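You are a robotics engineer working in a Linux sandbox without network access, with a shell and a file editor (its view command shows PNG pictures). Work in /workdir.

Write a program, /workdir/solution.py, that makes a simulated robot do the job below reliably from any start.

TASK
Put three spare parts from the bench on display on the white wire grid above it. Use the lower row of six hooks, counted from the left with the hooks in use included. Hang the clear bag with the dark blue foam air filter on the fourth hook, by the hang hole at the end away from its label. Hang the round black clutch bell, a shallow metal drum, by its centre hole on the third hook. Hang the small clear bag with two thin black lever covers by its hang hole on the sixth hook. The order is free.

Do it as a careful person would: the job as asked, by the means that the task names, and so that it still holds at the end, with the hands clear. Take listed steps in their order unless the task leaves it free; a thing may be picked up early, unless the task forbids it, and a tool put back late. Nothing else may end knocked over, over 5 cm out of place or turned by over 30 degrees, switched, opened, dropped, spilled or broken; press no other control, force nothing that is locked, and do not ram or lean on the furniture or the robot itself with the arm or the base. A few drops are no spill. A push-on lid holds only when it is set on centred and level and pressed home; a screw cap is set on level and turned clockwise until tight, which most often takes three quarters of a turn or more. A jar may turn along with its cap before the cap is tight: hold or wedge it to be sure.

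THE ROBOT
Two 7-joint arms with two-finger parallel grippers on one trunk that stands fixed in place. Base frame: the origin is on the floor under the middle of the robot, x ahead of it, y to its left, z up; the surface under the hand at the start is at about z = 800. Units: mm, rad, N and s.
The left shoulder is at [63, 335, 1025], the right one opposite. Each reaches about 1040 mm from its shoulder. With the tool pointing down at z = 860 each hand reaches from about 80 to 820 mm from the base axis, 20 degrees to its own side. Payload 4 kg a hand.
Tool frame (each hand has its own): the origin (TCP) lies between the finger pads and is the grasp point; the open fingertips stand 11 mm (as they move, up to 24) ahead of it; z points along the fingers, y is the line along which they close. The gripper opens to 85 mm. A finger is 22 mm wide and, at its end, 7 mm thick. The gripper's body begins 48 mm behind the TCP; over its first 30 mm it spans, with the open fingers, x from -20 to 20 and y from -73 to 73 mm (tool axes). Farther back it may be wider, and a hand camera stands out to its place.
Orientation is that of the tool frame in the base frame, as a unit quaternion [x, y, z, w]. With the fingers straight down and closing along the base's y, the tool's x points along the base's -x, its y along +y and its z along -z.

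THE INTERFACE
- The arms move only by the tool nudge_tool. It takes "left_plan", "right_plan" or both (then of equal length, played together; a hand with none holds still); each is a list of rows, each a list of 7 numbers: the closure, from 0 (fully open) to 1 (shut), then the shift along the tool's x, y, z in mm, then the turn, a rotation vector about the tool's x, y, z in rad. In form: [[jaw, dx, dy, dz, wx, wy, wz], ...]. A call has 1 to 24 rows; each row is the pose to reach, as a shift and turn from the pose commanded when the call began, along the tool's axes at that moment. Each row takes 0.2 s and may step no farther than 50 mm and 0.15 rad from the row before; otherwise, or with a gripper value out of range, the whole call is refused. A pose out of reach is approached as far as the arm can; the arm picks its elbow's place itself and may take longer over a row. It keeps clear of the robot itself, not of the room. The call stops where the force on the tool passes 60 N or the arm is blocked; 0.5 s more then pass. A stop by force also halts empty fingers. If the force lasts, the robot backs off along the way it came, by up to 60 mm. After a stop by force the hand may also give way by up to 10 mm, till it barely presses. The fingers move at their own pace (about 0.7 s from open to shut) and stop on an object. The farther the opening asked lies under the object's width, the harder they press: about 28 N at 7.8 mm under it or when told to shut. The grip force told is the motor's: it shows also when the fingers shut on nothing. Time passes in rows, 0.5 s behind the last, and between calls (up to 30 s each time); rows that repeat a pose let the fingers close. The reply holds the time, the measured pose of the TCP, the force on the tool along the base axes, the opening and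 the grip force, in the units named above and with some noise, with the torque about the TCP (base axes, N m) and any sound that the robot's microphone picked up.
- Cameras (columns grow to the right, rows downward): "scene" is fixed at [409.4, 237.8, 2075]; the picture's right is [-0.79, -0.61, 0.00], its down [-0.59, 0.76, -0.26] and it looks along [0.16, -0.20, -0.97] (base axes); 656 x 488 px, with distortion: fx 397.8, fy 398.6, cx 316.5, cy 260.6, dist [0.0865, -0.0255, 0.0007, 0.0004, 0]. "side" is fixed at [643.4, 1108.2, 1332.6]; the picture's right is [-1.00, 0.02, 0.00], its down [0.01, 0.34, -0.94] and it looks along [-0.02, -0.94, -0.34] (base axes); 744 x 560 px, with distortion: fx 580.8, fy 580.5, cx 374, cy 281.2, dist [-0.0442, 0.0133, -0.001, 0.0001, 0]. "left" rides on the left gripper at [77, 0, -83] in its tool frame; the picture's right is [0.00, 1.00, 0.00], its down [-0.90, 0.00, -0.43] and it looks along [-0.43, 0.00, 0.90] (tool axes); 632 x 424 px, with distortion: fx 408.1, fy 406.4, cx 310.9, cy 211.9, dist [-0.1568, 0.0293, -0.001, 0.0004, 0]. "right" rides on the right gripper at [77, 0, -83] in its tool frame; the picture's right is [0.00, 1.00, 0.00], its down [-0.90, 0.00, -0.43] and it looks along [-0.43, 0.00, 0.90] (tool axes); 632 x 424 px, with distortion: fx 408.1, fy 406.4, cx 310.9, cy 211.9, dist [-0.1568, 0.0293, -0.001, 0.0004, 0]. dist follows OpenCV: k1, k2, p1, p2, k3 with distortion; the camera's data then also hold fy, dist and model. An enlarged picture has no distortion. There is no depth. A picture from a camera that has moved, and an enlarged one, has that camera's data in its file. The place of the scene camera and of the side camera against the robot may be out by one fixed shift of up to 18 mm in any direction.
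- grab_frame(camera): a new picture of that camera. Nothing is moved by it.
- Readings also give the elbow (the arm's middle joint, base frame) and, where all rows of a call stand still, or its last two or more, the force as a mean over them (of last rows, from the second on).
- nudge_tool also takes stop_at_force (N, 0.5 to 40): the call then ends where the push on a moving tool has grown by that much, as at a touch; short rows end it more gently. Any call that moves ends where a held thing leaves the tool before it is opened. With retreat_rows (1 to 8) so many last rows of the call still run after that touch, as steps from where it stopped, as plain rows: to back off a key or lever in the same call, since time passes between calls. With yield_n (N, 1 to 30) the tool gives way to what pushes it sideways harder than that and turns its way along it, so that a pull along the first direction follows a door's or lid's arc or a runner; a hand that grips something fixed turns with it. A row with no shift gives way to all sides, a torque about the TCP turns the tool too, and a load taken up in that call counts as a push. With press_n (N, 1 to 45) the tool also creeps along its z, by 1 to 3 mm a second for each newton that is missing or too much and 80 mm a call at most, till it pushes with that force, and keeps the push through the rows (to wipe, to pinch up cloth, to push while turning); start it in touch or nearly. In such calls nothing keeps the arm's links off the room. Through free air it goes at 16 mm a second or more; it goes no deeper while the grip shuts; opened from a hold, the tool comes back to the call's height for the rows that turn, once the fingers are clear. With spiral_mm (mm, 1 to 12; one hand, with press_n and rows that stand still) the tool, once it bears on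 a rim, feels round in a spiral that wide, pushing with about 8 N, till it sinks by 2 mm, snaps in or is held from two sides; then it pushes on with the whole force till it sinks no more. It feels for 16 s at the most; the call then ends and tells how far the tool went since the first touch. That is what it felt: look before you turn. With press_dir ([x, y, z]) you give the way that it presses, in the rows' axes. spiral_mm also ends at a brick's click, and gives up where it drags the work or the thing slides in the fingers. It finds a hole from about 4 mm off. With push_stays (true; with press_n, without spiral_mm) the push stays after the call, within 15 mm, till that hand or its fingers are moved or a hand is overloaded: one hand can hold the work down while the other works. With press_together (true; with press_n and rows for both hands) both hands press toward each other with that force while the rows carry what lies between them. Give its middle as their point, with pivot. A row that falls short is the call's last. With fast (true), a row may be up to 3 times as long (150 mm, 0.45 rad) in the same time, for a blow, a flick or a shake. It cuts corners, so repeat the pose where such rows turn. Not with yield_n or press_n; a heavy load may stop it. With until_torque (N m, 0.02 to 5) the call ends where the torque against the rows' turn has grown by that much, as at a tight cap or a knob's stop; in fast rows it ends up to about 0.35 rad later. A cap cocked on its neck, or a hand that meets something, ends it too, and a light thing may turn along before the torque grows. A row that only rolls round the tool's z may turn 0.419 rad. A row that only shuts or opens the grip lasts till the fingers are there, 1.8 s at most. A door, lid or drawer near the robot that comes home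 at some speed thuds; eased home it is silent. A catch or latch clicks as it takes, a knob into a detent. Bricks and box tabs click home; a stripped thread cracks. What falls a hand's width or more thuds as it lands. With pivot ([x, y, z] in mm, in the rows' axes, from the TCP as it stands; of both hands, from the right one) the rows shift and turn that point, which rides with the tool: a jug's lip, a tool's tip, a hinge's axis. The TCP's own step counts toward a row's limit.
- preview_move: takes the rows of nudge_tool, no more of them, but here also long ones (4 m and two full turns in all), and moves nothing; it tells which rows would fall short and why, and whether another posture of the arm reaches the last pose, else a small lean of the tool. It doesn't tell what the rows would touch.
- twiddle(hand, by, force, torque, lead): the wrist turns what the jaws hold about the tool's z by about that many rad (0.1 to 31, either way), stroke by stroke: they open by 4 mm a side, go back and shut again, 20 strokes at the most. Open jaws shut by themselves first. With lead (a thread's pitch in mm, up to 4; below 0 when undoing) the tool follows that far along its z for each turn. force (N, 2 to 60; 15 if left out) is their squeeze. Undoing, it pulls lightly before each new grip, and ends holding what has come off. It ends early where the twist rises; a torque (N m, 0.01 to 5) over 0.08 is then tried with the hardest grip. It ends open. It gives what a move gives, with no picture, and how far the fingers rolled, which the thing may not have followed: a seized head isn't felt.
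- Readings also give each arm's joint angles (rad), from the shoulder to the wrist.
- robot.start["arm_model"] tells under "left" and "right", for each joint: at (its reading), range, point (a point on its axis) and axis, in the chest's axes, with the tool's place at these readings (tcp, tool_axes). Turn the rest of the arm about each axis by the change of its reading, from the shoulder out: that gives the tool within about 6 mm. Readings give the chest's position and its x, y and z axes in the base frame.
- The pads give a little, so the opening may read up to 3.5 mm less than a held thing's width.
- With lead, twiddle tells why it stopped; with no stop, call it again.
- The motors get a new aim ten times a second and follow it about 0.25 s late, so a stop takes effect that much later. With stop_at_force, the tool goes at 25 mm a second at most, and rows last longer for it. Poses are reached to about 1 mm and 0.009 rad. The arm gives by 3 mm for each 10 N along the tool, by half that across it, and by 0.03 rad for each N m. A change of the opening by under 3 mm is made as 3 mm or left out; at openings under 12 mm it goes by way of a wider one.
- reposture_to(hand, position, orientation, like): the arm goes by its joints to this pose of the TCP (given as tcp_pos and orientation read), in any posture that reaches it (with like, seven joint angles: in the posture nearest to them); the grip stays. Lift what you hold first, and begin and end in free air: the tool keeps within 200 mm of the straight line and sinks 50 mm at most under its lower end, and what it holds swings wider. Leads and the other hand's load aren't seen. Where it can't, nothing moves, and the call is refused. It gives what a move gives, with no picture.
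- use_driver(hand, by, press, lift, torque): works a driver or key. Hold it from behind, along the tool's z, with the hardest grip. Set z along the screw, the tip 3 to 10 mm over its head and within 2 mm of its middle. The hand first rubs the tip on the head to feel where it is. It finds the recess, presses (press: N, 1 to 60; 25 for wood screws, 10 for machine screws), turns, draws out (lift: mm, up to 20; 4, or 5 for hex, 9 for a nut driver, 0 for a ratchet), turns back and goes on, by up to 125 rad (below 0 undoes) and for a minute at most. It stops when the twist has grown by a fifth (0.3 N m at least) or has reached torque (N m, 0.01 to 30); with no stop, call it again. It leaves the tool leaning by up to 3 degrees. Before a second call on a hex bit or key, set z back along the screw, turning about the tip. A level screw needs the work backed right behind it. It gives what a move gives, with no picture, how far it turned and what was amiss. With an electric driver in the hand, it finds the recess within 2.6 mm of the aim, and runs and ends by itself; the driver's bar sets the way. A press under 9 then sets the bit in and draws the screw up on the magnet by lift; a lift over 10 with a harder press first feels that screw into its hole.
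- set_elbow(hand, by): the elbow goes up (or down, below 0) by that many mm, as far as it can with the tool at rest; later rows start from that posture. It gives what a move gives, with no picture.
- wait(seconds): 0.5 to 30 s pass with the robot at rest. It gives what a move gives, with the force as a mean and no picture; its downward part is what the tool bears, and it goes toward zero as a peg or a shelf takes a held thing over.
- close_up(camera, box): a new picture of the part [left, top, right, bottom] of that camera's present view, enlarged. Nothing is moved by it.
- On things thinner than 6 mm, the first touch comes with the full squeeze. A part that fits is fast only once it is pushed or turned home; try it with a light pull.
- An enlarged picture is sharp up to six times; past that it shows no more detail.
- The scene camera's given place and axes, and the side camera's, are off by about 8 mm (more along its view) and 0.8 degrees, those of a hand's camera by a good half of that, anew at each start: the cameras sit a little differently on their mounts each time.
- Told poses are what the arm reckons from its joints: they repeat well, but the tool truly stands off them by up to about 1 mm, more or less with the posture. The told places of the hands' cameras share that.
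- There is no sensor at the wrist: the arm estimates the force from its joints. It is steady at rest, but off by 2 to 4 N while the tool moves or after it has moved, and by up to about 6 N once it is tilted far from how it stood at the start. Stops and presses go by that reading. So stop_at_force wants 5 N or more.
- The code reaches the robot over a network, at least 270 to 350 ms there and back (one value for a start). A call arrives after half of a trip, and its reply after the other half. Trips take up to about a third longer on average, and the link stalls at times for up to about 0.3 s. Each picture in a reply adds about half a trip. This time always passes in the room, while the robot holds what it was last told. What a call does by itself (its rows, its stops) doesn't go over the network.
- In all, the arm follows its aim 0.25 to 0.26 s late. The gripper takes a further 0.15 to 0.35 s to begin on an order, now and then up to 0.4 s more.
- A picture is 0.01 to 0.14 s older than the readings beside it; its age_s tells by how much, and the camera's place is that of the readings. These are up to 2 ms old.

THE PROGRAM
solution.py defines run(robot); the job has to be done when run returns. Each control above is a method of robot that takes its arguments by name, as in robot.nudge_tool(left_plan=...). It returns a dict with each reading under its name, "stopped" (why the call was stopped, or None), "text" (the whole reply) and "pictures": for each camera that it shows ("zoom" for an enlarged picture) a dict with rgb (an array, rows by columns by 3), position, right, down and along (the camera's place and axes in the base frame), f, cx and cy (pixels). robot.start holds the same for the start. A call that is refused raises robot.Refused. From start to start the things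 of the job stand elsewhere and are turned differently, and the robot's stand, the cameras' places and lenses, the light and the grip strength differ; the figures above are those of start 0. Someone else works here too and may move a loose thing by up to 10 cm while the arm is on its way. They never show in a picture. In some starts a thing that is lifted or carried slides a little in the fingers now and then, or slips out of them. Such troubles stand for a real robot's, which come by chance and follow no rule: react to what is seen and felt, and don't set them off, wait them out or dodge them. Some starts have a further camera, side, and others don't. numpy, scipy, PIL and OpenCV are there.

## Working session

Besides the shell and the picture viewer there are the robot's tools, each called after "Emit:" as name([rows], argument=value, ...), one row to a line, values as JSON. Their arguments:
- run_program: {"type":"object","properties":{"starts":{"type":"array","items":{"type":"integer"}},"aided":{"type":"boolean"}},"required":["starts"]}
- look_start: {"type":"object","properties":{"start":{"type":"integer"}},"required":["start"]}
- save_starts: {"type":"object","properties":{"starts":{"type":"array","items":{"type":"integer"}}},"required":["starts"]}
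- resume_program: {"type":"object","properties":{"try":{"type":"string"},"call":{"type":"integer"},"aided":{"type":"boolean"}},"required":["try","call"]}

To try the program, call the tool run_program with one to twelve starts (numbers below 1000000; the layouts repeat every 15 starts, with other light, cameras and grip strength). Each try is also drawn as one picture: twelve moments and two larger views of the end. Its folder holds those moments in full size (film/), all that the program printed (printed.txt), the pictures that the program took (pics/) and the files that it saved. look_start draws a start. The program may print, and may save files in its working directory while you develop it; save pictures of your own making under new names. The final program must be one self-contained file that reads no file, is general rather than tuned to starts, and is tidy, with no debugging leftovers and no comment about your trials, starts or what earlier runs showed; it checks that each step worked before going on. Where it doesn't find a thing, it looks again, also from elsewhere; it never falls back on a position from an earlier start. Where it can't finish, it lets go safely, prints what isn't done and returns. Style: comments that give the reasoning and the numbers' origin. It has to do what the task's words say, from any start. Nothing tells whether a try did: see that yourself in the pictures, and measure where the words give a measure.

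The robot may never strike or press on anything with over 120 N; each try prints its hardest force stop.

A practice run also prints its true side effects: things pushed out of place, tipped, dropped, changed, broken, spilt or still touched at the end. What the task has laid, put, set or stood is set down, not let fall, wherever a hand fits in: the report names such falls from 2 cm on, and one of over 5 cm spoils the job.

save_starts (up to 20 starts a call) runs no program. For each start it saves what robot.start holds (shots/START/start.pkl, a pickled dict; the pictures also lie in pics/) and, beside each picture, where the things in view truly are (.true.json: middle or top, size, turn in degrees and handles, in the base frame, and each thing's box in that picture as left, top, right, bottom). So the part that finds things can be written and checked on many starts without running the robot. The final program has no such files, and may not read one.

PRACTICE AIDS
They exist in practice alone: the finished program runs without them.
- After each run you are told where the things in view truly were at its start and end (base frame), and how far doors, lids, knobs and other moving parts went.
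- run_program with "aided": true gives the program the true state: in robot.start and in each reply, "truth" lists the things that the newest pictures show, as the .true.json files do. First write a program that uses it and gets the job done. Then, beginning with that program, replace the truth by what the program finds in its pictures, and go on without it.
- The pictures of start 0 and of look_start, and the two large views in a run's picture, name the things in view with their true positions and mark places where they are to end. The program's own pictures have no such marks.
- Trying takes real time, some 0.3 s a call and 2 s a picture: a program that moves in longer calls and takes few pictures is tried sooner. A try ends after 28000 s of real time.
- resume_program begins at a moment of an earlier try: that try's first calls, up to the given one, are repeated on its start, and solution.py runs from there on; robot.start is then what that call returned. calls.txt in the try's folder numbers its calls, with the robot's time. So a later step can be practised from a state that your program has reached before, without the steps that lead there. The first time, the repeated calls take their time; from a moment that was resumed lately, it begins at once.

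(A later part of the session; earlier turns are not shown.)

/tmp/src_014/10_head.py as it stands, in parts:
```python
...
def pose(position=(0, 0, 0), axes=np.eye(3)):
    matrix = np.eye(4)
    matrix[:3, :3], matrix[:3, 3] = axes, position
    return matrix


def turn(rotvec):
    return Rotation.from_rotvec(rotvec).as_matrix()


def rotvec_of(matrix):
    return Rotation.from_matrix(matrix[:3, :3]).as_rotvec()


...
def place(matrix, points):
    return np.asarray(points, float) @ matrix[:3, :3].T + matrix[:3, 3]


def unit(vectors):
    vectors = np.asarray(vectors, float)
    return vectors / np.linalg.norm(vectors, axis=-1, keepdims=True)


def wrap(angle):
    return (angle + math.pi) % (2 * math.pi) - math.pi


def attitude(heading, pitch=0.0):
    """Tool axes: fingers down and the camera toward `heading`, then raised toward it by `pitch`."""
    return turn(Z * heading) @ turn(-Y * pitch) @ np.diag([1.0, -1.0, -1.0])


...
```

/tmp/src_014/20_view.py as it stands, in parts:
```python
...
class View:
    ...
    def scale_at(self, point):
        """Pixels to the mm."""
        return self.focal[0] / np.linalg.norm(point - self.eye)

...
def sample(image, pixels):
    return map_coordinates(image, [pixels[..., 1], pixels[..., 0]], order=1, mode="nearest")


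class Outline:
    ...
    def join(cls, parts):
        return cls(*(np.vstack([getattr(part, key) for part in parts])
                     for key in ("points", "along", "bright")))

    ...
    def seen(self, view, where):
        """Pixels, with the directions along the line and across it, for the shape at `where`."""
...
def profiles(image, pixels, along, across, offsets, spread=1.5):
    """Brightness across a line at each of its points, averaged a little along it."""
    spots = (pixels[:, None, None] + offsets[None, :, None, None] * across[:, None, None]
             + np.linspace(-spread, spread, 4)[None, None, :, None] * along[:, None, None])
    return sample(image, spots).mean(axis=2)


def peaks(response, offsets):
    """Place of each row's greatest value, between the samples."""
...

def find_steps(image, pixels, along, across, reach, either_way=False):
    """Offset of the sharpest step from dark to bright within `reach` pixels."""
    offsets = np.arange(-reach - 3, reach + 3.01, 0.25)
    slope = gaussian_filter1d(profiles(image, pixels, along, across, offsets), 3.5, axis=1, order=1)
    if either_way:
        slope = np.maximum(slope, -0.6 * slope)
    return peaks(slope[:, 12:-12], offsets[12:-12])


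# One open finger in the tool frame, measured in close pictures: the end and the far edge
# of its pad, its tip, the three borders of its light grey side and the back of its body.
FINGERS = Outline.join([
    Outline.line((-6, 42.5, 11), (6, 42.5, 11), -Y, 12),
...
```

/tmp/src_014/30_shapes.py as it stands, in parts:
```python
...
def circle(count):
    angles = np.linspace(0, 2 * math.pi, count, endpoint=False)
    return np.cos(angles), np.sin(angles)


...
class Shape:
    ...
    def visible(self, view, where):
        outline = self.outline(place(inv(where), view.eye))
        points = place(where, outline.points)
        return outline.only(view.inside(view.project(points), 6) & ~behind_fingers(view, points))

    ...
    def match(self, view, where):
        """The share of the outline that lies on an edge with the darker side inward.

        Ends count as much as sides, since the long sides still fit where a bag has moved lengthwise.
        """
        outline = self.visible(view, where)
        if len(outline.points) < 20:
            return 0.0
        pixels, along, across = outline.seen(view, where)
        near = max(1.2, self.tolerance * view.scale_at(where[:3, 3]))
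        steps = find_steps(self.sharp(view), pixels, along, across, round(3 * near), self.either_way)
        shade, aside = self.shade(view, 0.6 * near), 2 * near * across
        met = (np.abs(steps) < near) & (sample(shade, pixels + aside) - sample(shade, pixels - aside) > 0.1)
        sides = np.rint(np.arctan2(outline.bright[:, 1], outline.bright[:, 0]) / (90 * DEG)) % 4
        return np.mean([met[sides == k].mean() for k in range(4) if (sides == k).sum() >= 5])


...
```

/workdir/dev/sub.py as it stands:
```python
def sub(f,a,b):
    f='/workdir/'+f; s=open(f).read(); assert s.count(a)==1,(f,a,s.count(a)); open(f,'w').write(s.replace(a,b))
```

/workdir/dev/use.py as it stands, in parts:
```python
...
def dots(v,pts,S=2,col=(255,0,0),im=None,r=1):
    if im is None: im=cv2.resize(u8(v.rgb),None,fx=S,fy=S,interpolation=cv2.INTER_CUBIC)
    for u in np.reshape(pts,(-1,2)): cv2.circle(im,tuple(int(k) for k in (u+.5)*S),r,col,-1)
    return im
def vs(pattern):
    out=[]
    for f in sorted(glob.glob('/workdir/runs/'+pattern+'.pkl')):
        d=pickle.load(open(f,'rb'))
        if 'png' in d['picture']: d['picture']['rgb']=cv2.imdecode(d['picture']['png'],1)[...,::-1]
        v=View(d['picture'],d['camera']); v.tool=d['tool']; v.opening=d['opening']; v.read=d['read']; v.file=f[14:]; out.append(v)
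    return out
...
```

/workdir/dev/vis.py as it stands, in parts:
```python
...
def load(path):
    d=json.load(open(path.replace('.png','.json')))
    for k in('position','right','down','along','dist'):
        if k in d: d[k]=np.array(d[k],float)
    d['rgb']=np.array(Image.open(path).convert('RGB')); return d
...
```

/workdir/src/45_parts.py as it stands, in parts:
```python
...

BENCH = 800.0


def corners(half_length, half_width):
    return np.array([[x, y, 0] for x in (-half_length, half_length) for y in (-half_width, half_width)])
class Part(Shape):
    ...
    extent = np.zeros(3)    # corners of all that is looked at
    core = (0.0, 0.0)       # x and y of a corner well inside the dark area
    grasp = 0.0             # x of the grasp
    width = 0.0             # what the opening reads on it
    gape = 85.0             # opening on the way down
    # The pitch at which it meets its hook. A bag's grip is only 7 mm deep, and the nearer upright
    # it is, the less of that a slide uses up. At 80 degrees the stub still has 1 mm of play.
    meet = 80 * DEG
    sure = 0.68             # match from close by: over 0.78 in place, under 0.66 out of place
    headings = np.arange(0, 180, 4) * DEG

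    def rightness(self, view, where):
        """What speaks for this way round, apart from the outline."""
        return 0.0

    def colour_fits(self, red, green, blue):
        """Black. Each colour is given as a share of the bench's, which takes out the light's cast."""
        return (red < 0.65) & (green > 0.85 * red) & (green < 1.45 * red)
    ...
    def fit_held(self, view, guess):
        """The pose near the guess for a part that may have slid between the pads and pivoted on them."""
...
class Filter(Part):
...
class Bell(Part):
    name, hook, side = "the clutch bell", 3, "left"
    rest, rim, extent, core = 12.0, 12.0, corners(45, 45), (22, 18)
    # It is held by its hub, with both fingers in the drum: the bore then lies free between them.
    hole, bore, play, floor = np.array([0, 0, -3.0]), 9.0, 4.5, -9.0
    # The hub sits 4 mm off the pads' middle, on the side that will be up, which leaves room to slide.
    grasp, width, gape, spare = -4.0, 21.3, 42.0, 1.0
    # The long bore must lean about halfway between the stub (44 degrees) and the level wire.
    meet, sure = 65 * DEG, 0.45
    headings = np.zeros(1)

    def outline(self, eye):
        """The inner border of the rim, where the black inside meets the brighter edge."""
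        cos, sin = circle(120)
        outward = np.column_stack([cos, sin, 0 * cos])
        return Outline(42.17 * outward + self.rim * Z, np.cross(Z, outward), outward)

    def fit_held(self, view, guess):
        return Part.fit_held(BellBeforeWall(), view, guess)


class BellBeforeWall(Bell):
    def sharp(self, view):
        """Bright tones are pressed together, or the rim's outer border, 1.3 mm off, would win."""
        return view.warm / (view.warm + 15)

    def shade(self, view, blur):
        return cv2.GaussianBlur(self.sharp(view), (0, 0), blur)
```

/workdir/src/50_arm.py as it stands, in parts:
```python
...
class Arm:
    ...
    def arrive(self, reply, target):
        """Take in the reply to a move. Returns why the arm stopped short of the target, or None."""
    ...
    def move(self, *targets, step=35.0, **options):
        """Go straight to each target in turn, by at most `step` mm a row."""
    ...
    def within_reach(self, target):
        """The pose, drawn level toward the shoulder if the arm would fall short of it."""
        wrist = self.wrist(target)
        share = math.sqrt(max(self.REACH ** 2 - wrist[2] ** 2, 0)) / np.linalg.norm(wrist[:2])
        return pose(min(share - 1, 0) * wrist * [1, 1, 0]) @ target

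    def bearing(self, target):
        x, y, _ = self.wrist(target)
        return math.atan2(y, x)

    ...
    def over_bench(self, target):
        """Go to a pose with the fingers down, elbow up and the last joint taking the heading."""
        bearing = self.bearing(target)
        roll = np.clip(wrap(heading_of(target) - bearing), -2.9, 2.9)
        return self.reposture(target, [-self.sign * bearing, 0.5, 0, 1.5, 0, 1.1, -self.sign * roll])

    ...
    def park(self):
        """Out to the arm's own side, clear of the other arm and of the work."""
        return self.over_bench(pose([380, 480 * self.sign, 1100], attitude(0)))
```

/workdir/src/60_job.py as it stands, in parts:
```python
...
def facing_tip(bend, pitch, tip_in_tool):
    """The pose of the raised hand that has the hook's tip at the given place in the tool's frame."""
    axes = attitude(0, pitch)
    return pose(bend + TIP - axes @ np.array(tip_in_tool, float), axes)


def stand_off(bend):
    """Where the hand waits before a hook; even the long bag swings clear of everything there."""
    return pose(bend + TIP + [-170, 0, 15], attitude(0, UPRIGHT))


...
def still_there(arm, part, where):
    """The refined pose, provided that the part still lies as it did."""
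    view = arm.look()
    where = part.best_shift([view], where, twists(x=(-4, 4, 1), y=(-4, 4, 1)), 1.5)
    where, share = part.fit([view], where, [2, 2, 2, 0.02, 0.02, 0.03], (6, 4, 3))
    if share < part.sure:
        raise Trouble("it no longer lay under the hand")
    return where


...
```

```bash
cd /workdir && python3 - <<'E'
exec(open('/workdir/dev/use.py').read())
ims=[]
for n in ('v024','v025'):
    v=vs(f'015_start109/{n}*')[0]; p=Filter()
    held=pose([-28.2,0,13.8],attitude(0))
    w,s=p.fit_held(v,v.tool@held)
    o=p.visible(v,w); px,al,ac=o.seen(v,w)
    near=max(1.2,p.tolerance*v.scale_at(w[:3,3]))
    steps=find_steps(p.sharp(v),px,al,ac,round(3*near),False)
    sh,aside=p.shade(v,0.6*near),2*near*ac
    a=np.abs(steps)<near; b=sample(sh,px+aside)-sample(sh,px-aside)>0.1
    im=dots(v,px[a&b],S=1.5,col=(0,255,0)); im=dots(v,px[~a],S=1.5,im=im,col=(255,0,0),r=2); im=dots(v,px[a&~b],S=1.5,im=im,col=(255,255,0),r=2)
    sides=np.rint(np.arctan2(o.bright[:,1],o.bright[:,0])/(90*DEG))%4
    print(s,near,[( (sides==k).sum(),round((a&b)[sides==k].mean(),2)) for k in range(4) if (sides==k).sum()])
    ims.append(im)
cv2.imwrite('/tmp/b2.png',np.hstack(ims)[...,::-1])
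E
```

```text
0.830848737825482 2.328500508182161 [(np.int64(43), np.float64(0.95)), (np.int64(43), np.float64(0.74)), (np.int64(39), np.float64(0.79))]
0.6662586699306405 2.3286523947032878 [(np.int64(43), np.float64(0.4)), (np.int64(43), np.float64(0.81)), (np.int64(38), np.float64(0.79))]
```

View /tmp/b2.png

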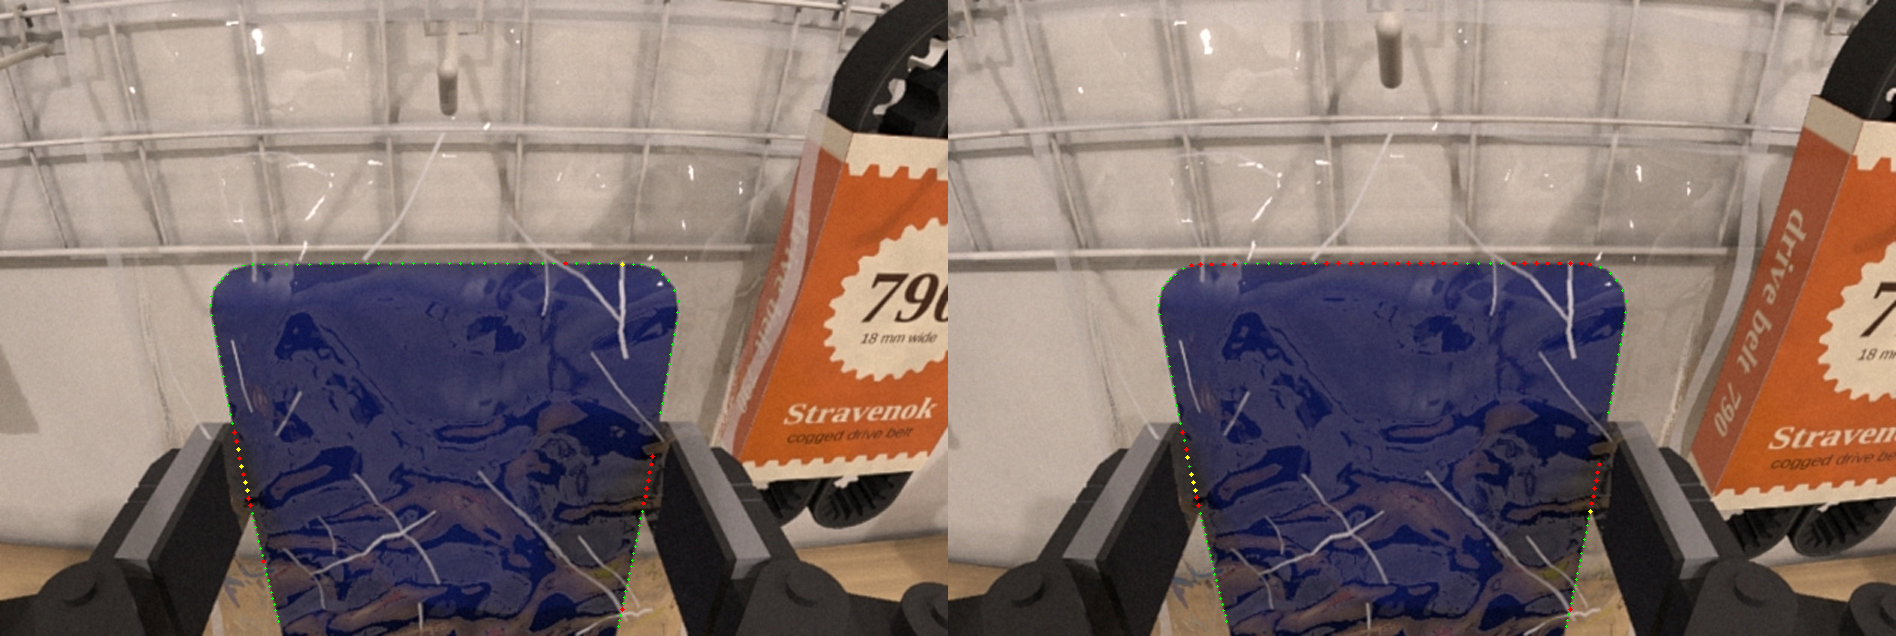

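```bash
cd /workdir && cat dev/evalshare.py; cat dev/shares.py
```

```text
exec(open('/workdir/dev/use.py').read())
import collections,re
rng=np.random.default_rng(0)
R=collections.defaultdict(list); runs=sys.argv[1]
for p,key in((Filter(),'air'),(Covers(),'lever'),(Bell(),'clutch')):
  for kind in('still_there','spot','see_in_hand'):
    for v in vs(f'{runs}/v*_{type(p).__name__}_{kind}'):
        try: t=tr(v.read,key)
        except IndexError: continue
        g=tpose(t) if key!='clutch' else pose(t['centre'])
        if kind=='see_in_hand':
            if abs(v.opening-p.width)>4: continue
            g=v.tool@pose(place(inv(v.tool),t['centre'])*[1,0,1],attitude(0))
        elif not v.inside(v.project(g[:3,3]),40): continue
        k=kind+('' if 'dist' in v.picture else 'Z')
        for shift in(0,rng.uniform(12,90)):
            a=rng.uniform(0,6.28) if rng.random()<.5 and kind!='see_in_hand' else rng.choice([0,3.14])
            w=g@pose([shift*np.cos(a),shift*np.sin(a),0])
            if kind=='still_there':
                w=p.best_shift([v],w,twists(x=(-4,4,1),y=(-4,4,1)),1.5); w,s=p.fit([v],w,[2,2,2,0.02,0.02,0.03],(6,4,3))
            elif kind=='spot': w,s=p.fit_lying(v,w)
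            else: w,s=p.fit_held(v,w)
            err=np.linalg.norm((w[:3,3]-g[:3,3])[:2 if kind!='see_in_hand' else 3])
            if shift and err<6: continue
            R[key,k,'false' if shift else 'true'].append((s,v.file,err,shift))
H=Hook()
for d in sorted(glob.glob('/workdir/runs/'+runs)):
    bends=[np.array(x.split(),float) for x in re.findall(r'= measure_hook \[(.*?)\]',open(d+'/log.txt').read())]
    for b,n in zip(bends,('Filter','Bell','Covers')):
        V=vs(f'{d[14:]}/v*_{n}_measure_hook')[2:6]
        for sh in (0,rng.uniform(4,12)):
            w,s=H.fit(V,pose(b+sh*unit(rng.normal(size=3))),[2,2,2,.003,.003,.005],(8,6,5)); err=np.linalg.norm(w[:3,3]-b)
            if sh and err<2: continue
            R['hook','','false' if sh else 'true'].append((s,V[0].file,err,sh))
for k in sorted(R):
    r=sorted(R[k],reverse=k[2]=='false')
    print(k,len(r),'median %.2f'%r[len(r)//2][0],' '.join(f"{x[0]:.2f}({x[1].split('_start')[1][:7]} e{x[2]:.0f})" for x in r[:3]))
import re,sys,glob,numpy as np,collections
D=collections.defaultdict(list)
for pat in sys.argv[1:]:
  for d in sorted(glob.glob(f'/workdir/runs/{pat}')):
    name=None;fits=[];n=0
    def flush(ok):
        if name and fits: D[name[1],name[2],ok].append((max(fits),d.split('/')[-1]+'/'+name[0][4:8]))
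    for l in open(d+'/log.txt'):
        m=re.search(r'pic v\d+_([A-Z][a-z]+)_(\w+)',l)
        if m:
            if name and name[2]=='spot' and fits: flush('wide')
            name=m; fits=[]
        m=re.search(r'fit (\w+) .*share (\S+)',l)
        if m: fits.append(float(m[2]))
        if name and re.search(r'= '+name[2],l): flush('no' if re.search('= \w+ (None|False)',l) else 'ok'); name=None
        if name and re.search(r'EXC '+name[2],l): flush('no'); name=None
for k in sorted(D):
    v=sorted(D[k]); s=[x[0] for x in v]
    print(k,len(s),np.percentile(s,[0,10,50,100]).round(2),v[0][1] if k[2]!='no' else v[-1][1])
```

```bash
cd /workdir && (python3 dev/evalshare.py '014_*' > /tmp/share_old.txt 2>&1 &) ; sleep 3; python3 - <<'E'
exec(open('dev/sub.py').read())
sub('src/20_view.py','''    """Offset of the sharpest step from dark to bright within `reach` pixels."""
    offsets = np.arange(-reach - 3, reach + 3.01, 0.25)
    slope = gaussian_filter1d(profiles(image, pixels, along, across, offsets), 3.5, axis=1, order=1)
    if either_way:
        slope = np.maximum(slope, -0.6 * slope)
    return peaks(slope[:, 12:-12], offsets[12:-12])
''','''    """Offset of the sharpest step from dark to bright within `reach` pixels.

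    A step at the end of that reach counts less by the share `fade`.
    """
    offsets = np.arange(-reach - 3, reach + 3.01, 0.25)
    slope = gaussian_filter1d(profiles(image, pixels, along, across, offsets), 3.5, axis=1, order=1)
    if either_way:
        slope = np.maximum(slope, -0.6 * slope)
    slope *= 1 - fade * np.abs(offsets) / reach
    return peaks(slope[:, 12:-12], offsets[12:-12])
''')
sub('src/20_view.py','reach, either_way=False):','reach, either_way=False, fade=0.0):')
sub('src/30_shapes.py','''        steps = find_steps(self.sharp(view), pixels, along, across, round(3 * near), self.either_way)
''','''        # Far steps fade, or a grid wire just behind the outline would take its place.
        steps = find_steps(self.sharp(view), pixels, along, across, round(3 * near), self.either_way, 0.6)
''')
E
python3 dev/evalshare.py '014_*' > /tmp/share_new.txt 2>&1; sleep 5; paste -d'\n' /tmp/share_old.txt /tmp/share_new.txt; python3 - <<'E'
exec(open('/workdir/dev/use.py').read())
for n in ('v024','v025','v026'):
    v=vs(f'015_start109/{n}*')[0]; p=Filter()
    print(p.fit_held(v,v.tool@pose([-28.2,0,13.8],attitude(0)))[1])
E
```

```text
('air', 'see_in_hand', 'false') 29 median 0.53 0.80(12/v024 e11) 0.66(17/v023 e48) 0.66(17/v025 e47)
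('air', 'see_in_hand', 'false') 29 median 0.54 0.80(12/v024 e11) 0.69(17/v023 e48) 0.69(12/v026 e32)
('air', 'see_in_hand', 'true') 31 median 0.96 0.79(15/v025 e1) 0.80(22/v024 e2) 0.82(22/v025 e1)
('air', 'see_in_hand', 'true') 31 median 0.97 0.83(22/v025 e1) 0.83(22/v024 e2) 0.86(22/v023 e1)
('air', 'spot', 'false') 25 median 0.20 0.72(26/v017 e7) 0.70(17/v019 e8) 0.60(12/v017 e12)
('air', 'spot', 'false') 25 median 0.24 0.76(17/v019 e8) 0.75(26/v017 e7) 0.63(17/v017 e17)
('air', 'spot', 'true') 26 median 0.90 0.72(21/v017 e1) 0.76(26/v022 e3) 0.80(17/v017 e1)
('air', 'spot', 'true') 26 median 0.95 0.92(26/v024 e2) 0.92(27/v025 e1) 0.92(11/v019 e1)
('air', 'spotZ', 'false') 26 median 0.25 0.52(27/v030 e17) 0.42(23/v020 e25) 0.41(27/v020 e42)
('air', 'spotZ', 'false') 26 median 0.30 0.56(27/v030 e17) 0.46(23/v020 e25) 0.42(12/v018 e65)
('air', 'spotZ', 'true') 26 median 0.86 0.64(26/v023 e3) 0.72(21/v018 e1) 0.75(17/v018 e1)
('air', 'spotZ', 'true') 26 median 0.91 0.83(26/v023 e3) 0.86(23/v018 e2) 0.89(27/v018 e1)
('air', 'still_there', 'false') 20 median 0.37 0.64(21/v021 e32) 0.63(17/v022 e36) 0.60(17/v021 e86)
('air', 'still_there', 'false') 20 median 0.38 0.67(17/v022 e36) 0.66(21/v021 e32) 0.62(17/v021 e86)
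('air', 'still_there', 'true') 20 median 0.85 0.80(26/v027 e0) 0.81(23/v021 e1) 0.81(12/v022 e0)
('air', 'still_there', 'true') 20 median 0.90 0.84(26/v027 e0) 0.87(17/v022 e1) 0.87(23/v021 e1)
('clutch', 'see_in_hand', 'false') 23 median 0.00 0.47(11/v041 e10) 0.33(27/v052 e7) 0.26(3/v066_ e29)
('clutch', 'see_in_hand', 'false') 23 median 0.00 0.62(11/v041 e10) 0.53(27/v052 e7) 0.35(3/v066_ e29)
('clutch', 'see_in_hand', 'true') 32 median 0.80 0.62(3/v066_ e1) 0.63(21/v042 e0) 0.64(15/v046 e0)
('clutch', 'see_in_hand', 'true') 32 median 1.00 0.96(17/v040 e1) 0.97(21/v041 e1) 0.97(23/v042 e2)
('clutch', 'spot', 'false') 30 median 0.07 0.51(15/v036 e7) 0.48(17/v035 e8) 0.18(22/v034 e65)
('clutch', 'spot', 'false') 30 median 0.10 0.63(17/v035 e8) 0.59(15/v036 e7) 0.31(12/v034 e53)
('clutch', 'spot', 'true') 31 median 1.00 0.88(21/v033 e1) 0.90(27/v045 e2) 0.95(12/v034 e1)
('clutch', 'spot', 'true') 31 median 1.00 0.88(21/v033 e1) 0.90(27/v045 e2) 0.95(12/v034 e1)
('clutch', 'spotZ', 'false') 29 median 0.06 0.16(26/v042 e70) 0.13(3/v037_ e65) 0.10(3/v050_ e7)
('clutch', 'spotZ', 'false') 29 median 0.09 0.21(3/v037_ e65) 0.18(26/v042 e70) 0.14(3/v060_ e53)
('clutch', 'spotZ', 'true') 30 median 1.00 0.99(3/v050_ e0) 1.00(11/v035 e2) 1.00(11/v037 e1)
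('clutch', 'spotZ', 'true') 30 median 1.00 1.00(11/v035 e2) 1.00(11/v037 e1) 1.00(12/v035 e3)
('clutch', 'still_there', 'false') 29 median 0.06 0.38(3/v058_ e9) 0.22(22/v039 e31) 0.20(3/v038_ e59)
('clutch', 'still_there', 'false') 29 median 0.09 0.38(3/v058_ e9) 0.26(3/v038_ e59) 0.25(11/v039 e44)
('clutch', 'still_there', 'true') 29 median 0.99 0.04(15/v038 e1) 0.88(21/v039 e0) 0.93(23/v039 e1)
('clutch', 'still_there', 'true') 29 median 1.00 0.08(15/v038 e1) 0.95(21/v038 e1) 0.96(27/v049 e0)
('hook', '', 'false') 30 median 0.05 0.23(26/v034 e9) 0.22(26/v013 e5) 0.19(11/v013 e11)
('hook', '', 'false') 30 median 0.06 0.26(26/v034 e9) 0.24(26/v013 e5) 0.22(27/v013 e8)
('hook', '', 'true') 30 median 0.89 0.64(22/v029 e0) 0.70(27/v057 e0) 0.74(26/v013 e0)
('hook', '', 'true') 30 median 0.92 0.71(22/v029 e0) 0.74(27/v057 e0) 0.77(26/v013 e0)
('lever', 'see_in_hand', 'false') 27 median 0.39 0.62(11/v061 e33) 0.55(12/v059 e23) 0.55(11/v058 e26)
('lever', 'see_in_hand', 'false') 27 median 0.41 0.65(11/v061 e33) 0.62(22/v060 e32) 0.58(11/v058 e26)
('lever', 'see_in_hand', 'true') 31 median 0.97 0.94(22/v059 e1) 0.94(22/v060 e1) 0.95(23/v067 e1)
('lever', 'see_in_hand', 'true') 31 median 0.97 0.94(22/v059 e1) 0.95(23/v067 e1) 0.95(3/v083_ e1)
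('lever', 'spot', 'false') 23 median 0.30 0.52(15/v056 e18) 0.47(21/v051 e24) 0.46(11/v052 e19)
('lever', 'spot', 'false') 23 median 0.34 0.59(12/v051 e10) 0.59(15/v056 e16) 0.53(23/v059 e10)
('lever', 'spot', 'true') 26 median 0.86 0.00(27/v061 e1) 0.00(3/v075_ e0) 0.51(23/v051 e10)
('lever', 'spot', 'true') 26 median 0.90 0.00(27/v061 e1) 0.00(3/v075_ e0) 0.71(23/v051 e10)
('lever', 'spotZ', 'false') 22 median 0.19 0.64(3/v077_ e24) 0.50(22/v053 e20) 0.47(23/v062 e40)
('lever', 'spotZ', 'false') 22 median 0.23 0.69(3/v077_ e24) 0.60(22/v053 e20) 0.52(23/v062 e40)
('lever', 'spotZ', 'true') 22 median 0.86 0.60(3/v077_ e2) 0.79(22/v053 e2) 0.80(3/v079_ e1)
('lever', 'spotZ', 'true') 22 median 0.91 0.69(3/v077_ e2) 0.84(22/v053 e2) 0.85(26/v058 e2)
('lever', 'still_there', 'false') 22 median 0.18 0.46(3/v080_ e23) 0.35(22/v056 e34) 0.31(22/v057 e39)
('lever', 'still_there', 'false') 22 median 0.20 0.51(3/v080_ e23) 0.36(22/v056 e34) 0.36(22/v057 e39)
('lever', 'still_there', 'true') 22 median 0.91 0.76(3/v080_ e1) 0.78(22/v056 e0) 0.82(17/v055 e1)
('lever', 'still_there', 'true') 22 median 0.95 0.82(3/v080_ e1) 0.86(17/v055 e1) 0.86(17/v056 e1)
0.8463526137944742
0.8600571195430436
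0.8530174549057318
```

```bash
cd /workdir && python3 - <<'E'
exec(open('dev/sub.py').read())
sub('src/45_parts.py','''    sure = 0.68             # match from close by: over 0.78 in place, under 0.66 out of place
''','')
sub('src/45_parts.py','meet, sure = 65 * DEG, 0.45','meet = 65 * DEG')
sub('src/45_parts.py','''BENCH = 800.0
''','''BENCH = 800.0
# From close by an outline matches to over 0.8 in its place, and to under 0.7 out of it.
SURE = 0.73
''')
s=open('src/60_job.py').read().replace('part.sure','SURE'); open('src/60_job.py','w').write(s)
E
cat > dev/exp4.py <<'E'
def run(robot):
    arms={s:Arm(robot,s) for s in('left','right')}
    out=open('log.txt','w'); np.set_printoptions(precision=2,suppress=True,linewidth=200)
    def rep(arm,target,like):
        try: r=robot.reposture_to(hand=arm.side,position=target[:3,3].tolist(),like=[float(q) for q in like],orientation=Rotation.from_matrix(target[:3,:3]).as_quat().tolist())
        except robot.Refused as e: return None
        arm.arrive(r,target); return r
    note=Arm.note
    def n(self,r): note(self,r); self.q=np.array(r[self.side+'_joint angles']); self.t=r['t']; self.el=r[self.side+'_elbow']
    Arm.note=n
    arms['right'].park()
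    cases={'left':[((300,360),0,175),((330,460),0,225),((430,430),0,225),((310,380),0,275),((380,30),0,175),((480,40),0,175),((550,360),0,125),((596,268),180,25),((505,266),180,25),((700,420),0,125),((526,311),0,75),((550,310),90,75),((550,310),-90,75)],
      'right':[((350,-63),38,-225),((436,-46),0,-175),((370,181),80,-175),((422,-134),176,-275),((383,-109),79,-225),((297,-284),77,-275),((316,-174),-101,-275),((430,44),-101,-175),((400,0),-150,-225),((400,0),150,-225)]}
    for side,cs in cases.items():
        arm=arms[side]
        for k,((x,y),h,hy) in enumerate(cs):
            arm.over_bench(arm.within_reach(pose([x,y,990],attitude(h*DEG))))
            arm.move(arm.within_reach(pose([x,y,900],attitude(h*DEG)))); q0=arm.q; t0=arm.t
            bend=np.array([931+50*(k%2),hy,1128.]); T=stand_off(bend)
            r=rep(arm,T,[-arm.sign*arm.bearing(T)-0.6,0.7,-1.0,1.7,1.9-math.pi,-0.9,-1.4+math.pi])
            s=f'{side} {x,y,h} q0 {q0} -> '
            if r is None: s+='REFUSED'
            else:
                s+=f'{arm.q} dt {arm.t-t0:.1f} el {arm.el}'
                arm.move(facing_tip(bend,65*DEG,[5,0,60])); s+=f' near {arm.q}'
                arm.move(T)
            print(s,file=out,flush=True)
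        arm.park()
E
cat src/*.py dev/exp4.py > solution.py
```

```text
(no output)
```

Emit:
run_program(starts=[6], aided=true)

```text
start 6: the program ran to its end; ended at 511 s after 118 calls; force stops 0; side effects: none; picture: runs/021_start6/film.png
truly, at the start (base frame, mm): air filter pack middle [623.0, 260.0, 808.0], turned -90.0 degrees; fourth lower bench hook top [1030.0, 25.0, 1130.0], turned -90.0 degrees; clutch bell middle [486.0, 42.0, 812.0], turned -166.0 degrees; third lower bench hook top [1030.0, 175.0, 1130.0], turned -90.0 degrees; lever cover pack middle [421.0, -134.0, 808.0], turned 86.0 degrees; sixth lower bench hook top [1030.0, -275.0, 1130.0], turned -90.0 degrees
truly, at the end (base frame, mm): air filter pack middle [623.0, 260.0, 808.0], turned -90.0 degrees; fourth lower bench hook top [1030.0, 25.0, 1130.0], turned -90.0 degrees; clutch bell middle [486.0, 42.0, 812.0], turned -166.0 degrees; third lower bench hook top [1030.0, 175.0, 1130.0], turned -90.0 degrees; lever cover pack middle [421.0, -134.0, 808.0], turned 86.0 degrees; sixth lower bench hook top [1030.0, -275.0, 1130.0], turned -90.0 degrees; bearing pack middle [626.0, 559.0, 806.0], turned -93.0 degrees; front brake pad pack middle [634.0, 406.0, 805.0], turned -87.0 degrees; indicator bulb middle [700.0, -527.0, 832.0], turned 180.0 degrees; indicator bulb middle [700.0, -562.0, 832.0], turned 180.0 degrees; blackened bulb middle [700.0, -597.0, 832.0], turned 180.0 degrees; bulb rack middle [700.0, -580.0, 812.0], turned 180.0 degrees; stock slip pad middle [602.0, 730.0, 804.0], turned -87.0 degrees; sundries drawer middle [493.0, -382.0, 679.0], slid to 0.0 (shut 0.0, open 330.0); brakes drawer middle [493.0, 581.0, 679.0], slid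 to 0.0 (shut 0.0, open 330.0)
truly, parts that move: sundries drawer slides from 0 (shut) to 330 (open) mm: 0 at the start, 0 to 0 on the way, 0 at the end; brakes drawer slides from 0 (shut) to 330 (open) mm: 0 at the start, 0 to 0 on the way, 0 at the end; plugs drawer slides from 0 (shut) to 330 (open) mm: 0 at the start, 0 to 0 on the way, 0 at the end; parts scale tare button slides from 0 (shut) to 2 (open) mm: -0 at the start, -0 to -0 on the way, -0 at the end; degreaser spray bottle trigger turns from 0 (shut) to 20 (open) degrees: -0 at the start, -0 to -0 on the way, -0 at the end; tester power switch turns from -12 (shut) to 12 (open) degrees: -12 at the start, -12 to -12 on the way, -12 at the end
```

```bash
cd /workdir && cat $(ls -d runs/*_start6 | tail -1)/log.txt
```

```text
left (300, 360, 0) q0 [-0.46  0.09 -0.36  2.33  0.04  0.73  0.08] -> [-0.33  0.84 -1.19  1.87 -0.56 -1.24  1.08] dt 6.7 el [350.0, 440.0, 1309.1] near [-0.2   0.86 -1.12  1.18 -1.36 -0.85  1.91]
left (330, 460, 0) q0 [-0.68  0.21 -0.27  2.18  0.08  0.76  0.36] -> [-0.4   0.82 -1.06  1.77 -0.48 -1.02  1.  ] dt 6.2 el [337.1, 455.0, 1316.0] near [-0.19  0.88 -0.95  1.01 -1.58 -0.68  2.11]
left (430, 430, 0) q0 [-0.44  0.38 -0.23  1.93  0.11  0.85  0.15] -> [-0.5   0.87 -1.27  1.93 -0.5  -1.18  1.11] dt 6.9 el [333.8, 489.9, 1302.1] near [-0.33  0.86 -1.18  1.24 -1.35 -0.81  1.93]
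left (310, 380, 0) q0 [-0.61  0.13 -0.44  2.29  0.08  0.74  0.11] -> [-0.51  0.79 -1.03  1.8  -0.4  -0.92  0.92] dt 5.8 el [312.9, 481.1, 1326.1] near [-0.27  0.84 -0.87  1.04 -1.69 -0.57  2.18]
left (380, 30, 0) q0 [ 0.69  0.47 -0.07  1.76  0.04  0.92 -0.78] -> [-0.34  0.84 -1.19  1.87 -0.55 -1.23  1.08] dt 7.2 el [348.8, 442.1, 1309.0] near [-0.2   0.86 -1.12  1.19 -1.35 -0.84  1.89]
left (480, 40, 0) q0 [ 0.6   0.61  0.    1.5  -0.    1.03 -0.6 ] -> [-0.33  0.95 -1.23  1.72 -0.5  -1.17  1.2 ] dt 7.8 el [378.1, 449.0, 1273.1] near [-0.13  0.98 -1.17  0.95 -1.36 -0.86  2.09]
left (550, 360, 0) q0 [-0.07  0.57 -0.    1.57  0.    1.    0.07] -> [-0.2   0.87 -1.17  1.8  -0.6  -1.3   1.11] dt 7.6 el [369.1, 401.1, 1302.1] near [-0.09  0.91 -1.15  1.11 -1.31 -0.94  1.9 ]
left (596, 268, 180) q0 [-0.03  0.69 -0.25  1.38  0.18  1.1   2.89] -> [ 0.09  0.96 -1.05  1.46 -0.65 -1.25  1.23] dt 7.8 el [402.0, 309.1, 1270.0] near [ 0.27  1.06 -1.03  0.59 -1.4  -0.95  2.14]
left (505, 266, 180) q0 [ 0.03  0.5  -0.16  1.71  0.1   0.94  2.92] -> [ 0.03  1.02 -1.26  1.61 -0.59 -1.45  1.29] dt 7.9 el [415.1, 329.2, 1251.1] near [ 0.15  1.04 -1.27  0.89 -1.16 -1.11  1.96]
left (700, 420, 0) q0 [-0.07  0.93  0.2   0.85 -0.16  1.37  0.22] -> [-0.18  0.92 -1.12  1.65 -0.57 -1.18  1.16] dt 8.3 el [383.0, 397.1, 1286.0] near [ 0.    0.97 -1.07  0.87 -1.41 -0.87  2.08]
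left (526, 311, 0) q0 [ 0.03  0.52 -0.01  1.66  0.01  0.96 -0.04] -> [ 0.01  0.79 -0.96  1.72 -0.7  -1.25  1.03] dt 7.3 el [355.9, 335.1, 1324.0] near [ 0.08  0.87 -0.93  1.02 -1.44 -0.89  1.88]
left (550, 310, 90) q0 [ 0.06  0.57  0.04  1.57 -0.03  1.   -1.58] -> [ 0.04  0.83 -0.87  1.57 -0.68 -1.12  1.04] dt 8.6 el [366.9, 325.2, 1311.9] near [ 0.16  0.96 -0.86  0.76 -1.56 -0.84  2.09]
left (550, 310, -90) q0 [ 0.02  0.57 -0.03  1.57  0.02  1.    1.51] -> [ 0.02  0.79 -0.95  1.71 -0.71 -1.25  1.03] dt 7.5 el [355.1, 333.0, 1325.1] near [ 0.08  0.87 -0.93  1.02 -1.44 -0.9   1.88]
right (350, -63, 38) q0 [ 0.64  0.39 -0.13  1.9   0.06  0.85 -0.14] -> [-0.49  0.87 -1.26  1.93 -0.49 -1.19  1.1 ] dt 6.9 el [334.9, -488.1, 1302.0] near [-0.33  0.86 -1.18  1.24 -1.36 -0.81  1.94]
right (436, -46, 0) q0 [ 0.62  0.53 -0.03  1.64  0.02  0.97 -0.66] -> [-0.33  0.95 -1.24  1.71 -0.52 -1.17  1.21] dt 7.7 el [378.0, -448.9, 1273.1] near [-0.13  0.98 -1.17  0.95 -1.35 -0.86  2.08]
right (370, 181, 80) q0 [ 1.13  0.81  0.24  1.12 -0.18  1.23  0.48] -> [-0.34  0.84 -1.19  1.87 -0.56 -1.24  1.08] dt 8.2 el [350.1, -441.0, 1309.0] near [-0.21  0.88 -1.17  1.19 -1.32 -0.87  1.91]
right (422, -134, 176) q0 [ 0.36  0.43 -0.18  1.84  0.1   0.88  2.49] -> [-0.51  0.79 -1.03  1.8  -0.4  -0.92  0.93] dt 6.3 el [312.9, -480.0, 1326.0] near [-0.27  0.84 -0.87  1.06 -1.68 -0.56  2.16]
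right (383, -109, 79) q0 [ 0.41  0.39 -0.25  1.9   0.12  0.86  0.66] -> [-0.49  0.86 -1.25  1.93 -0.49 -1.19  1.09] dt 7.6 el [334.1, -486.9, 1302.9] near [-0.32  0.85 -1.16  1.24 -1.37 -0.8   1.93]
right (297, -284, 77) q0 [-0.2   0.1  -0.41  2.33  0.05  0.73  1.1 ] -> [-0.51  0.79 -1.03  1.8  -0.4  -0.93  0.92] dt 5.8 el [313.9, -479.8, 1324.8] near [-0.27  0.83 -0.87  1.06 -1.68 -0.57  2.16]
right (316, -174, -101) q0 [ 0.2   0.23 -0.41  2.17  0.13  0.77 -2.45] -> [-0.54  0.69 -1.03  1.96 -0.4  -0.99  0.82] dt 10.4 el [282.1, -474.2, 1352.0] near [-0.28  0.68 -0.73  1.28 -1.67 -0.47  1.98]
right (430, 44, -101) q0 [ 0.9   0.64  0.18  1.44 -0.12  1.07 -2.45] -> [-0.33  0.95 -1.24  1.71 -0.52 -1.17  1.21] dt 11.5 el [378.0, -448.9, 1273.9] near [-0.13  0.98 -1.17  0.96 -1.35 -0.86  2.07]
right (400, 0, -150) q0 [ 0.69  0.54 -0.11  1.63  0.06  0.97  2.84] -> [-0.49  0.86 -1.26  1.92 -0.5  -1.18  1.1 ] dt 7.2 el [333.1, -487.9, 1304.2] near [-0.33  0.86 -1.18  1.24 -1.35 -0.81  1.94]
right (400, 0, 150) q0 [ 0.73  0.54 -0.06  1.64  0.03  0.97  1.83] -> [-0.4   0.83 -1.07  1.77 -0.47 -1.02  1.01] dt 6.7 el [337.1, -458.0, 1314.0] near [-0.19  0.88 -0.95  1.02 -1.57 -0.67  2.09]
```

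```bash
cd /workdir && cat > dev/fk.py <<'E'
exec(open('/workdir/dev/use.py').read())
_m=pickle.load(open('/workdir/shots/0/start.pkl','rb'))['arm_model']
def fk(side,q):
    m=_m[side]; T=np.eye(4)
    for a,p,ax,qq in zip(m['at'],m['point'],m['axis'],q):
        T=T@pose(p)@pose(axes=turn(unit(ax)*(qq-a)))@pose(-np.array(p))
    return pose([0,0,1024.7])@T@pose(m['tcp'],np.array(m['tool_axes']).T)
E
python3 - <<'E'
exec(open('/workdir/dev/fk.py').read())
import re
for l in open('runs/021_start6/log.txt'):
    side=l.split()[0]; q=[np.array(x.split(),float) for x in re.findall(r'\[([^\],]*)\]',l)]
    C=np.array([[x,y,14] for x in(-138,82) for y in(-59,59)]) if side=='left' else np.array([[x,y,24] for x in(-73,73) for y in(-50,50)])
    Ts=[fk(side,q[0]+(q[1]-q[0])*s) for s in np.linspace(0,1,11)]
    print(l[:22].ljust(22),'low',np.round([place(T,C)[:,2].min() for T in Ts]).astype(int),'x',np.round([place(T,C)[:,0].max() for T in Ts][5:]).astype(int),'pitch',np.round([math.degrees(math.acos(-T[2,2].clip(-1,1))) for T in Ts][1:9:2]).astype(int))
E
```

```text
left (300, 360, 0) q0  low [ 886  857  840  839  852  876  908  942  974 1000 1015] x [698 727 748 762 769 770] pitch [11 33 55 73]
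left (330, 460, 0) q0  low [ 886  858  842  837  844  863  890  922  956  988 1013] x [751 782 803 816 820 819] pitch [10 31 52 70]
left (430, 430, 0) q0  low [ 884  847  825  819  828  851  882  918  952  984 1009] x [765 782 790 790 783 770] pitch [11 33 54 71]
left (310, 380, 0) q0  low [ 886  861  846  843  851  869  895  925  956  985 1009] x [715 752 781 802 815 820] pitch [10 30 50 68]
left (380, 30, 0) q0 [ low [ 884  853  831  821  826  844  874  910  949  985 1016] x [670 712 746 769 778 771] pitch [11 34 55 72]
left (480, 40, 0) q0 [ low [ 884  846  820  809  814  835  867  906  947  985 1015] x [752 785 811 826 829 818] pitch [12 35 56 73]
left (550, 360, 0) q0  low [ 886  843  819  813  825  850  884  922  957  988 1012] x [828 832 828 816 797 772] pitch [12 36 57 74]
left (596, 268, 180) q low [ 882  859  860  886  930  946  961  976  990 1003 1013] x [886 885 876 859 836 818] pitch [14 41 65 81]
left (505, 266, 180) q low [ 886  856  850  870  914  937  953  970  986 1000 1010] x [814 818 813 802 783 771] pitch [14 41 65 82]
left (700, 420, 0) q0  low [ 889  839  809  799  808  831  864  901  939  975 1009] x [954 948 931 903 866 822] pitch [12 36 57 73]
left (526, 311, 0) q0  low [ 886  849  830  828  842  868  900  935  968  994 1013] x [808 815 815 806 791 769] pitch [12 36 57 74]
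left (550, 310, 90) q0 low [ 885  864  866  864  867  878  899  926  956  985 1011] x [835 849 857 852 839 819] pitch [12 36 57 74]
left (550, 310, -90) q low [ 886  853  836  835  847  869  898  930  962  990 1013] x [799 810 814 808 794 771] pitch [13 37 58 75]
right (350, -63, 38) q low [ 874  848  835  838  855  884  922  964 1006 1044 1074] x [640 688 730 763 780 779] pitch [11 33 53 71]
right (436, -46, 0) q0 low [ 877  849  835  838  856  888  929  974 1017 1053 1081] x [717 758 794 819 831 829] pitch [12 35 56 74]
right (370, 181, 80) q low [ 874  838  821  821  838  867  906  948  993 1037 1080] x [689 740 779 801 802 781] pitch [11 33 53 70]
right (422, -134, 176) low [ 874  857  854  863  874  893  919  951  989 1031 1073] x [722 756 784 813 831 830] pitch [10 30 50 67]
right (383, -109, 79)  low [ 877  854  845  850  869  899  935  975 1014 1049 1076] x [650 696 736 766 781 779] pitch [12 34 55 72]
right (297, -284, 77)  low [ 873  860  855  860  876  900  932  969 1008 1045 1076] x [672 721 763 796 818 830] pitch [10 30 49 67]
right (316, -174, -101 low [ 875  858  853  865  894  913  934  962  998 1038 1079] x [644 684 727 761 777 779] pitch [10 30 49 67]
right (430, 44, -101)  low [ 877  841  822  825  853  882  908  945  988 1035 1081] x [712 754 801 829 838 829] pitch [11 33 54 72]
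right (400, 0, -150) q low [ 876  849  842  855  876  898  926  960  998 1038 1079] x [679 720 752 772 786 780] pitch [12 34 54 71]
right (400, 0, 150) q0 low [ 872  850  840  843  857  881  914  953  994 1036 1076] x [688 732 771 810 831 829] pitch [11 32 52 69]
```

```bash
cd /workdir && python3 - <<'E'
exec(open('/workdir/dev/fk.py').read())
import re
def ik(side,T,q0):
    f=lambda q:np.r_[(fk(side,q)[:3,3]-T[:3,3])/100,rotvec_of(inv(T)@fk(side,q)),1e-3*(q-q0)]
    return least_squares(f,q0).x
cs,sn=circle(12)
shapes={'bell':np.column_stack([4+44*cs,44*sn,28+0*cs]),'filter':np.array([[x,y,14] for x in(-138,82) for y in(-59,59)]),'covers':np.array([[x,y,26] for x in(-73,73) for y in(-50,50)])}
for l in open('runs/021_start6/log.txt'):
    side=l.split()[0]; q=[np.array(x.split(),float) for x in re.findall(r'\[([^\],]*)\]',l)]
    o=l[:22].ljust(22)
    for up in (0,60,90):
        q0=ik(side,pose(up*Z)@fk(side,q[0]),q[0])
        Ts=[fk(side,q0+(q[1]-q0)*s) for s in np.linspace(0,1,21)]
        o+=f' | +{up} tcp {min(T[2,3] for T in Ts):.0f} '+' '.join(f'{n[0]} {min(place(T,shapes[n])[:,2].min() for T in Ts):.0f}' for n in (('bell','filter') if side=='left' else ('covers',)))
    print(o)
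E
```

```text
left (300, 360, 0) q0  | +0 tcp 898 b 864 f 838 | +60 tcp 953 b 916 f 883 | +90 tcp 979 b 940 f 904
left (330, 460, 0) q0  | +0 tcp 897 b 862 f 837 | +60 tcp 952 b 914 f 879 | +90 tcp 977 b 938 f 898
left (430, 430, 0) q0  | +0 tcp 889 b 852 f 819 | +60 tcp 939 b 899 f 858 | +90 tcp 962 b 921 f 876
left (310, 380, 0) q0  | +0 tcp 899 b 866 f 843 | +60 tcp 955 b 919 f 888 | +90 tcp 981 b 942 f 908
left (380, 30, 0) q0 [ | +0 tcp 888 b 849 f 821 | +60 tcp 938 b 897 f 858 | +90 tcp 961 b 919 f 875
left (480, 40, 0) q0 [ | +0 tcp 883 b 844 f 809 | +60 tcp 931 b 890 f 845 | +90 tcp 955 b 912 f 863
left (550, 360, 0) q0  | +0 tcp 888 b 850 f 813 | +60 tcp 938 b 897 f 853 | +90 tcp 962 b 920 f 872
left (596, 268, 180) q | +0 tcp 894 b 857 f 856 | +60 tcp 949 b 909 f 906 | +90 tcp 975 b 934 f 930
left (505, 266, 180) q | +0 tcp 892 b 853 f 849 | +60 tcp 946 b 903 f 897 | +90 tcp 971 b 928 f 920
left (700, 420, 0) q0  | +0 tcp 882 b 842 f 799 | +60 tcp 931 b 889 f 839 | +90 tcp 956 b 913 f 858
left (526, 311, 0) q0  | +0 tcp 895 b 859 f 827 | +60 tcp 949 b 909 f 869 | +90 tcp 974 b 934 f 889
left (550, 310, 90) q0 | +0 tcp 895 b 857 f 862 | +60 tcp 949 b 908 f 903 | +90 tcp 974 b 932 f 921
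left (550, 310, -90) q | +0 tcp 895 b 859 f 834 | +60 tcp 949 b 909 f 875 | +90 tcp 974 b 934 f 896
right (350, -63, 38) q | +0 tcp 888 c 833 | +60 tcp 936 c 876 | +90 tcp 959 c 895
right (436, -46, 0) q0 | +0 tcp 888 c 833 | +60 tcp 937 c 876 | +90 tcp 960 c 896
right (370, 181, 80) q | +0 tcp 873 c 817 | +60 tcp 919 c 859 | +90 tcp 941 c 879
right (422, -134, 176) | +0 tcp 892 c 852 | +60 tcp 943 c 899 | +90 tcp 967 c 922
right (383, -109, 79)  | +0 tcp 894 c 843 | +60 tcp 944 c 886 | +90 tcp 967 c 907
right (297, -284, 77)  | +0 tcp 897 c 853 | +60 tcp 953 c 902 | +90 tcp 979 c 923
right (316, -174, -101 | +0 tcp 897 c 851 | +60 tcp 950 c 900 | +90 tcp 975 c 923
right (430, 44, -101)  | +0 tcp 877 c 819 | +60 tcp 923 c 862 | +90 tcp 945 c 883
right (400, 0, -150) q | +0 tcp 888 c 840 | +60 tcp 936 c 885 | +90 tcp 959 c 907
right (400, 0, 150) q0 | +0 tcp 888 c 838 | +60 tcp 937 c 881 | +90 tcp 961 c 901
```

```bash
cd /workdir && python3 - <<'E'
exec(open('/workdir/dev/fk.py').read())
def ik(side,T,q0):
    f=lambda q:np.r_[(fk(side,q)[:3,3]-T[:3,3])/100,rotvec_of(inv(T)@fk(side,q)),1e-3*(q-q0)]
    return least_squares(f,q0).x
C=np.array([[x,y,14] for x in(-138,82) for y in(-59,59)])
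for bend in ([931,25,1128],[931,125,1128]):
  T1=pose(np.array(bend)+TIP+[-170,0,15],attitude(0,87*DEG))
  w=place(T1,-310*Z)-[63,335,1025]; b=math.atan2(w[1],w[0])
  q1=ik('left',T1,np.array([-b-.6,.7,-1,1.7,-1.24,-.9,1.74]))
  for x,y,h in((650,360,0),(750,360,0),(750,200,0),(700,460,0),(700,260,180),(700,300,90),(700,300,-90)):
    T0=pose([x,y,990],attitude(h*DEG)); b=math.atan2(y-335,x-63)
    q0=ik('left',T0,np.array([-b,.5,0,1.5,0,1.1,-np.clip(wrap(h*DEG-b),-2.9,2.9)]))
    P=np.array([place(fk('left',q0+(q1-q0)*s),C) for s in np.linspace(0,1,41)]).reshape(-1,3)
    k=P[:,0].argmax(); print(bend,(x,y,h),'farthest',P[k].round(),'lowest',P[:,2].min().round())
E
```

```text
[931, 25, 1128] (650, 360, 0) farthest [ 904.   60. 1101.] lowest 888.0
[931, 25, 1128] (750, 360, 0) farthest [1022.  129. 1094.] lowest 891.0
[931, 25, 1128] (750, 200, 0) farthest [ 993.   21. 1089.] lowest 893.0
[931, 25, 1128] (700, 460, 0) farthest [ 975.  160. 1087.] lowest 889.0
[931, 25, 1128] (700, 260, 180) farthest [ 958.   62. 1062.] lowest 925.0
[931, 25, 1128] (700, 300, 90) farthest [ 925.   26. 1083.] lowest 931.0
[931, 25, 1128] (700, 300, -90) farthest [ 901.  -47. 1154.] lowest 892.0
[931, 125, 1128] (650, 360, 0) farthest [ 895.  124. 1079.] lowest 874.0
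[931, 125, 1128] (750, 360, 0) farthest [1016.  217. 1057.] lowest 874.0
[931, 125, 1128] (750, 200, 0) farthest [ 997.  110. 1052.] lowest 877.0
[931, 125, 1128] (700, 460, 0) farthest [ 963.  220. 1066.] lowest 874.0
[931, 125, 1128] (700, 260, 180) farthest [ 953.  132. 1028.] lowest 916.0
[931, 125, 1128] (700, 300, 90) farthest [ 922.   83. 1065.] lowest 920.0
[931, 125, 1128] (700, 300, -90) farthest [ 904.   32. 1121.] lowest 876.0
```

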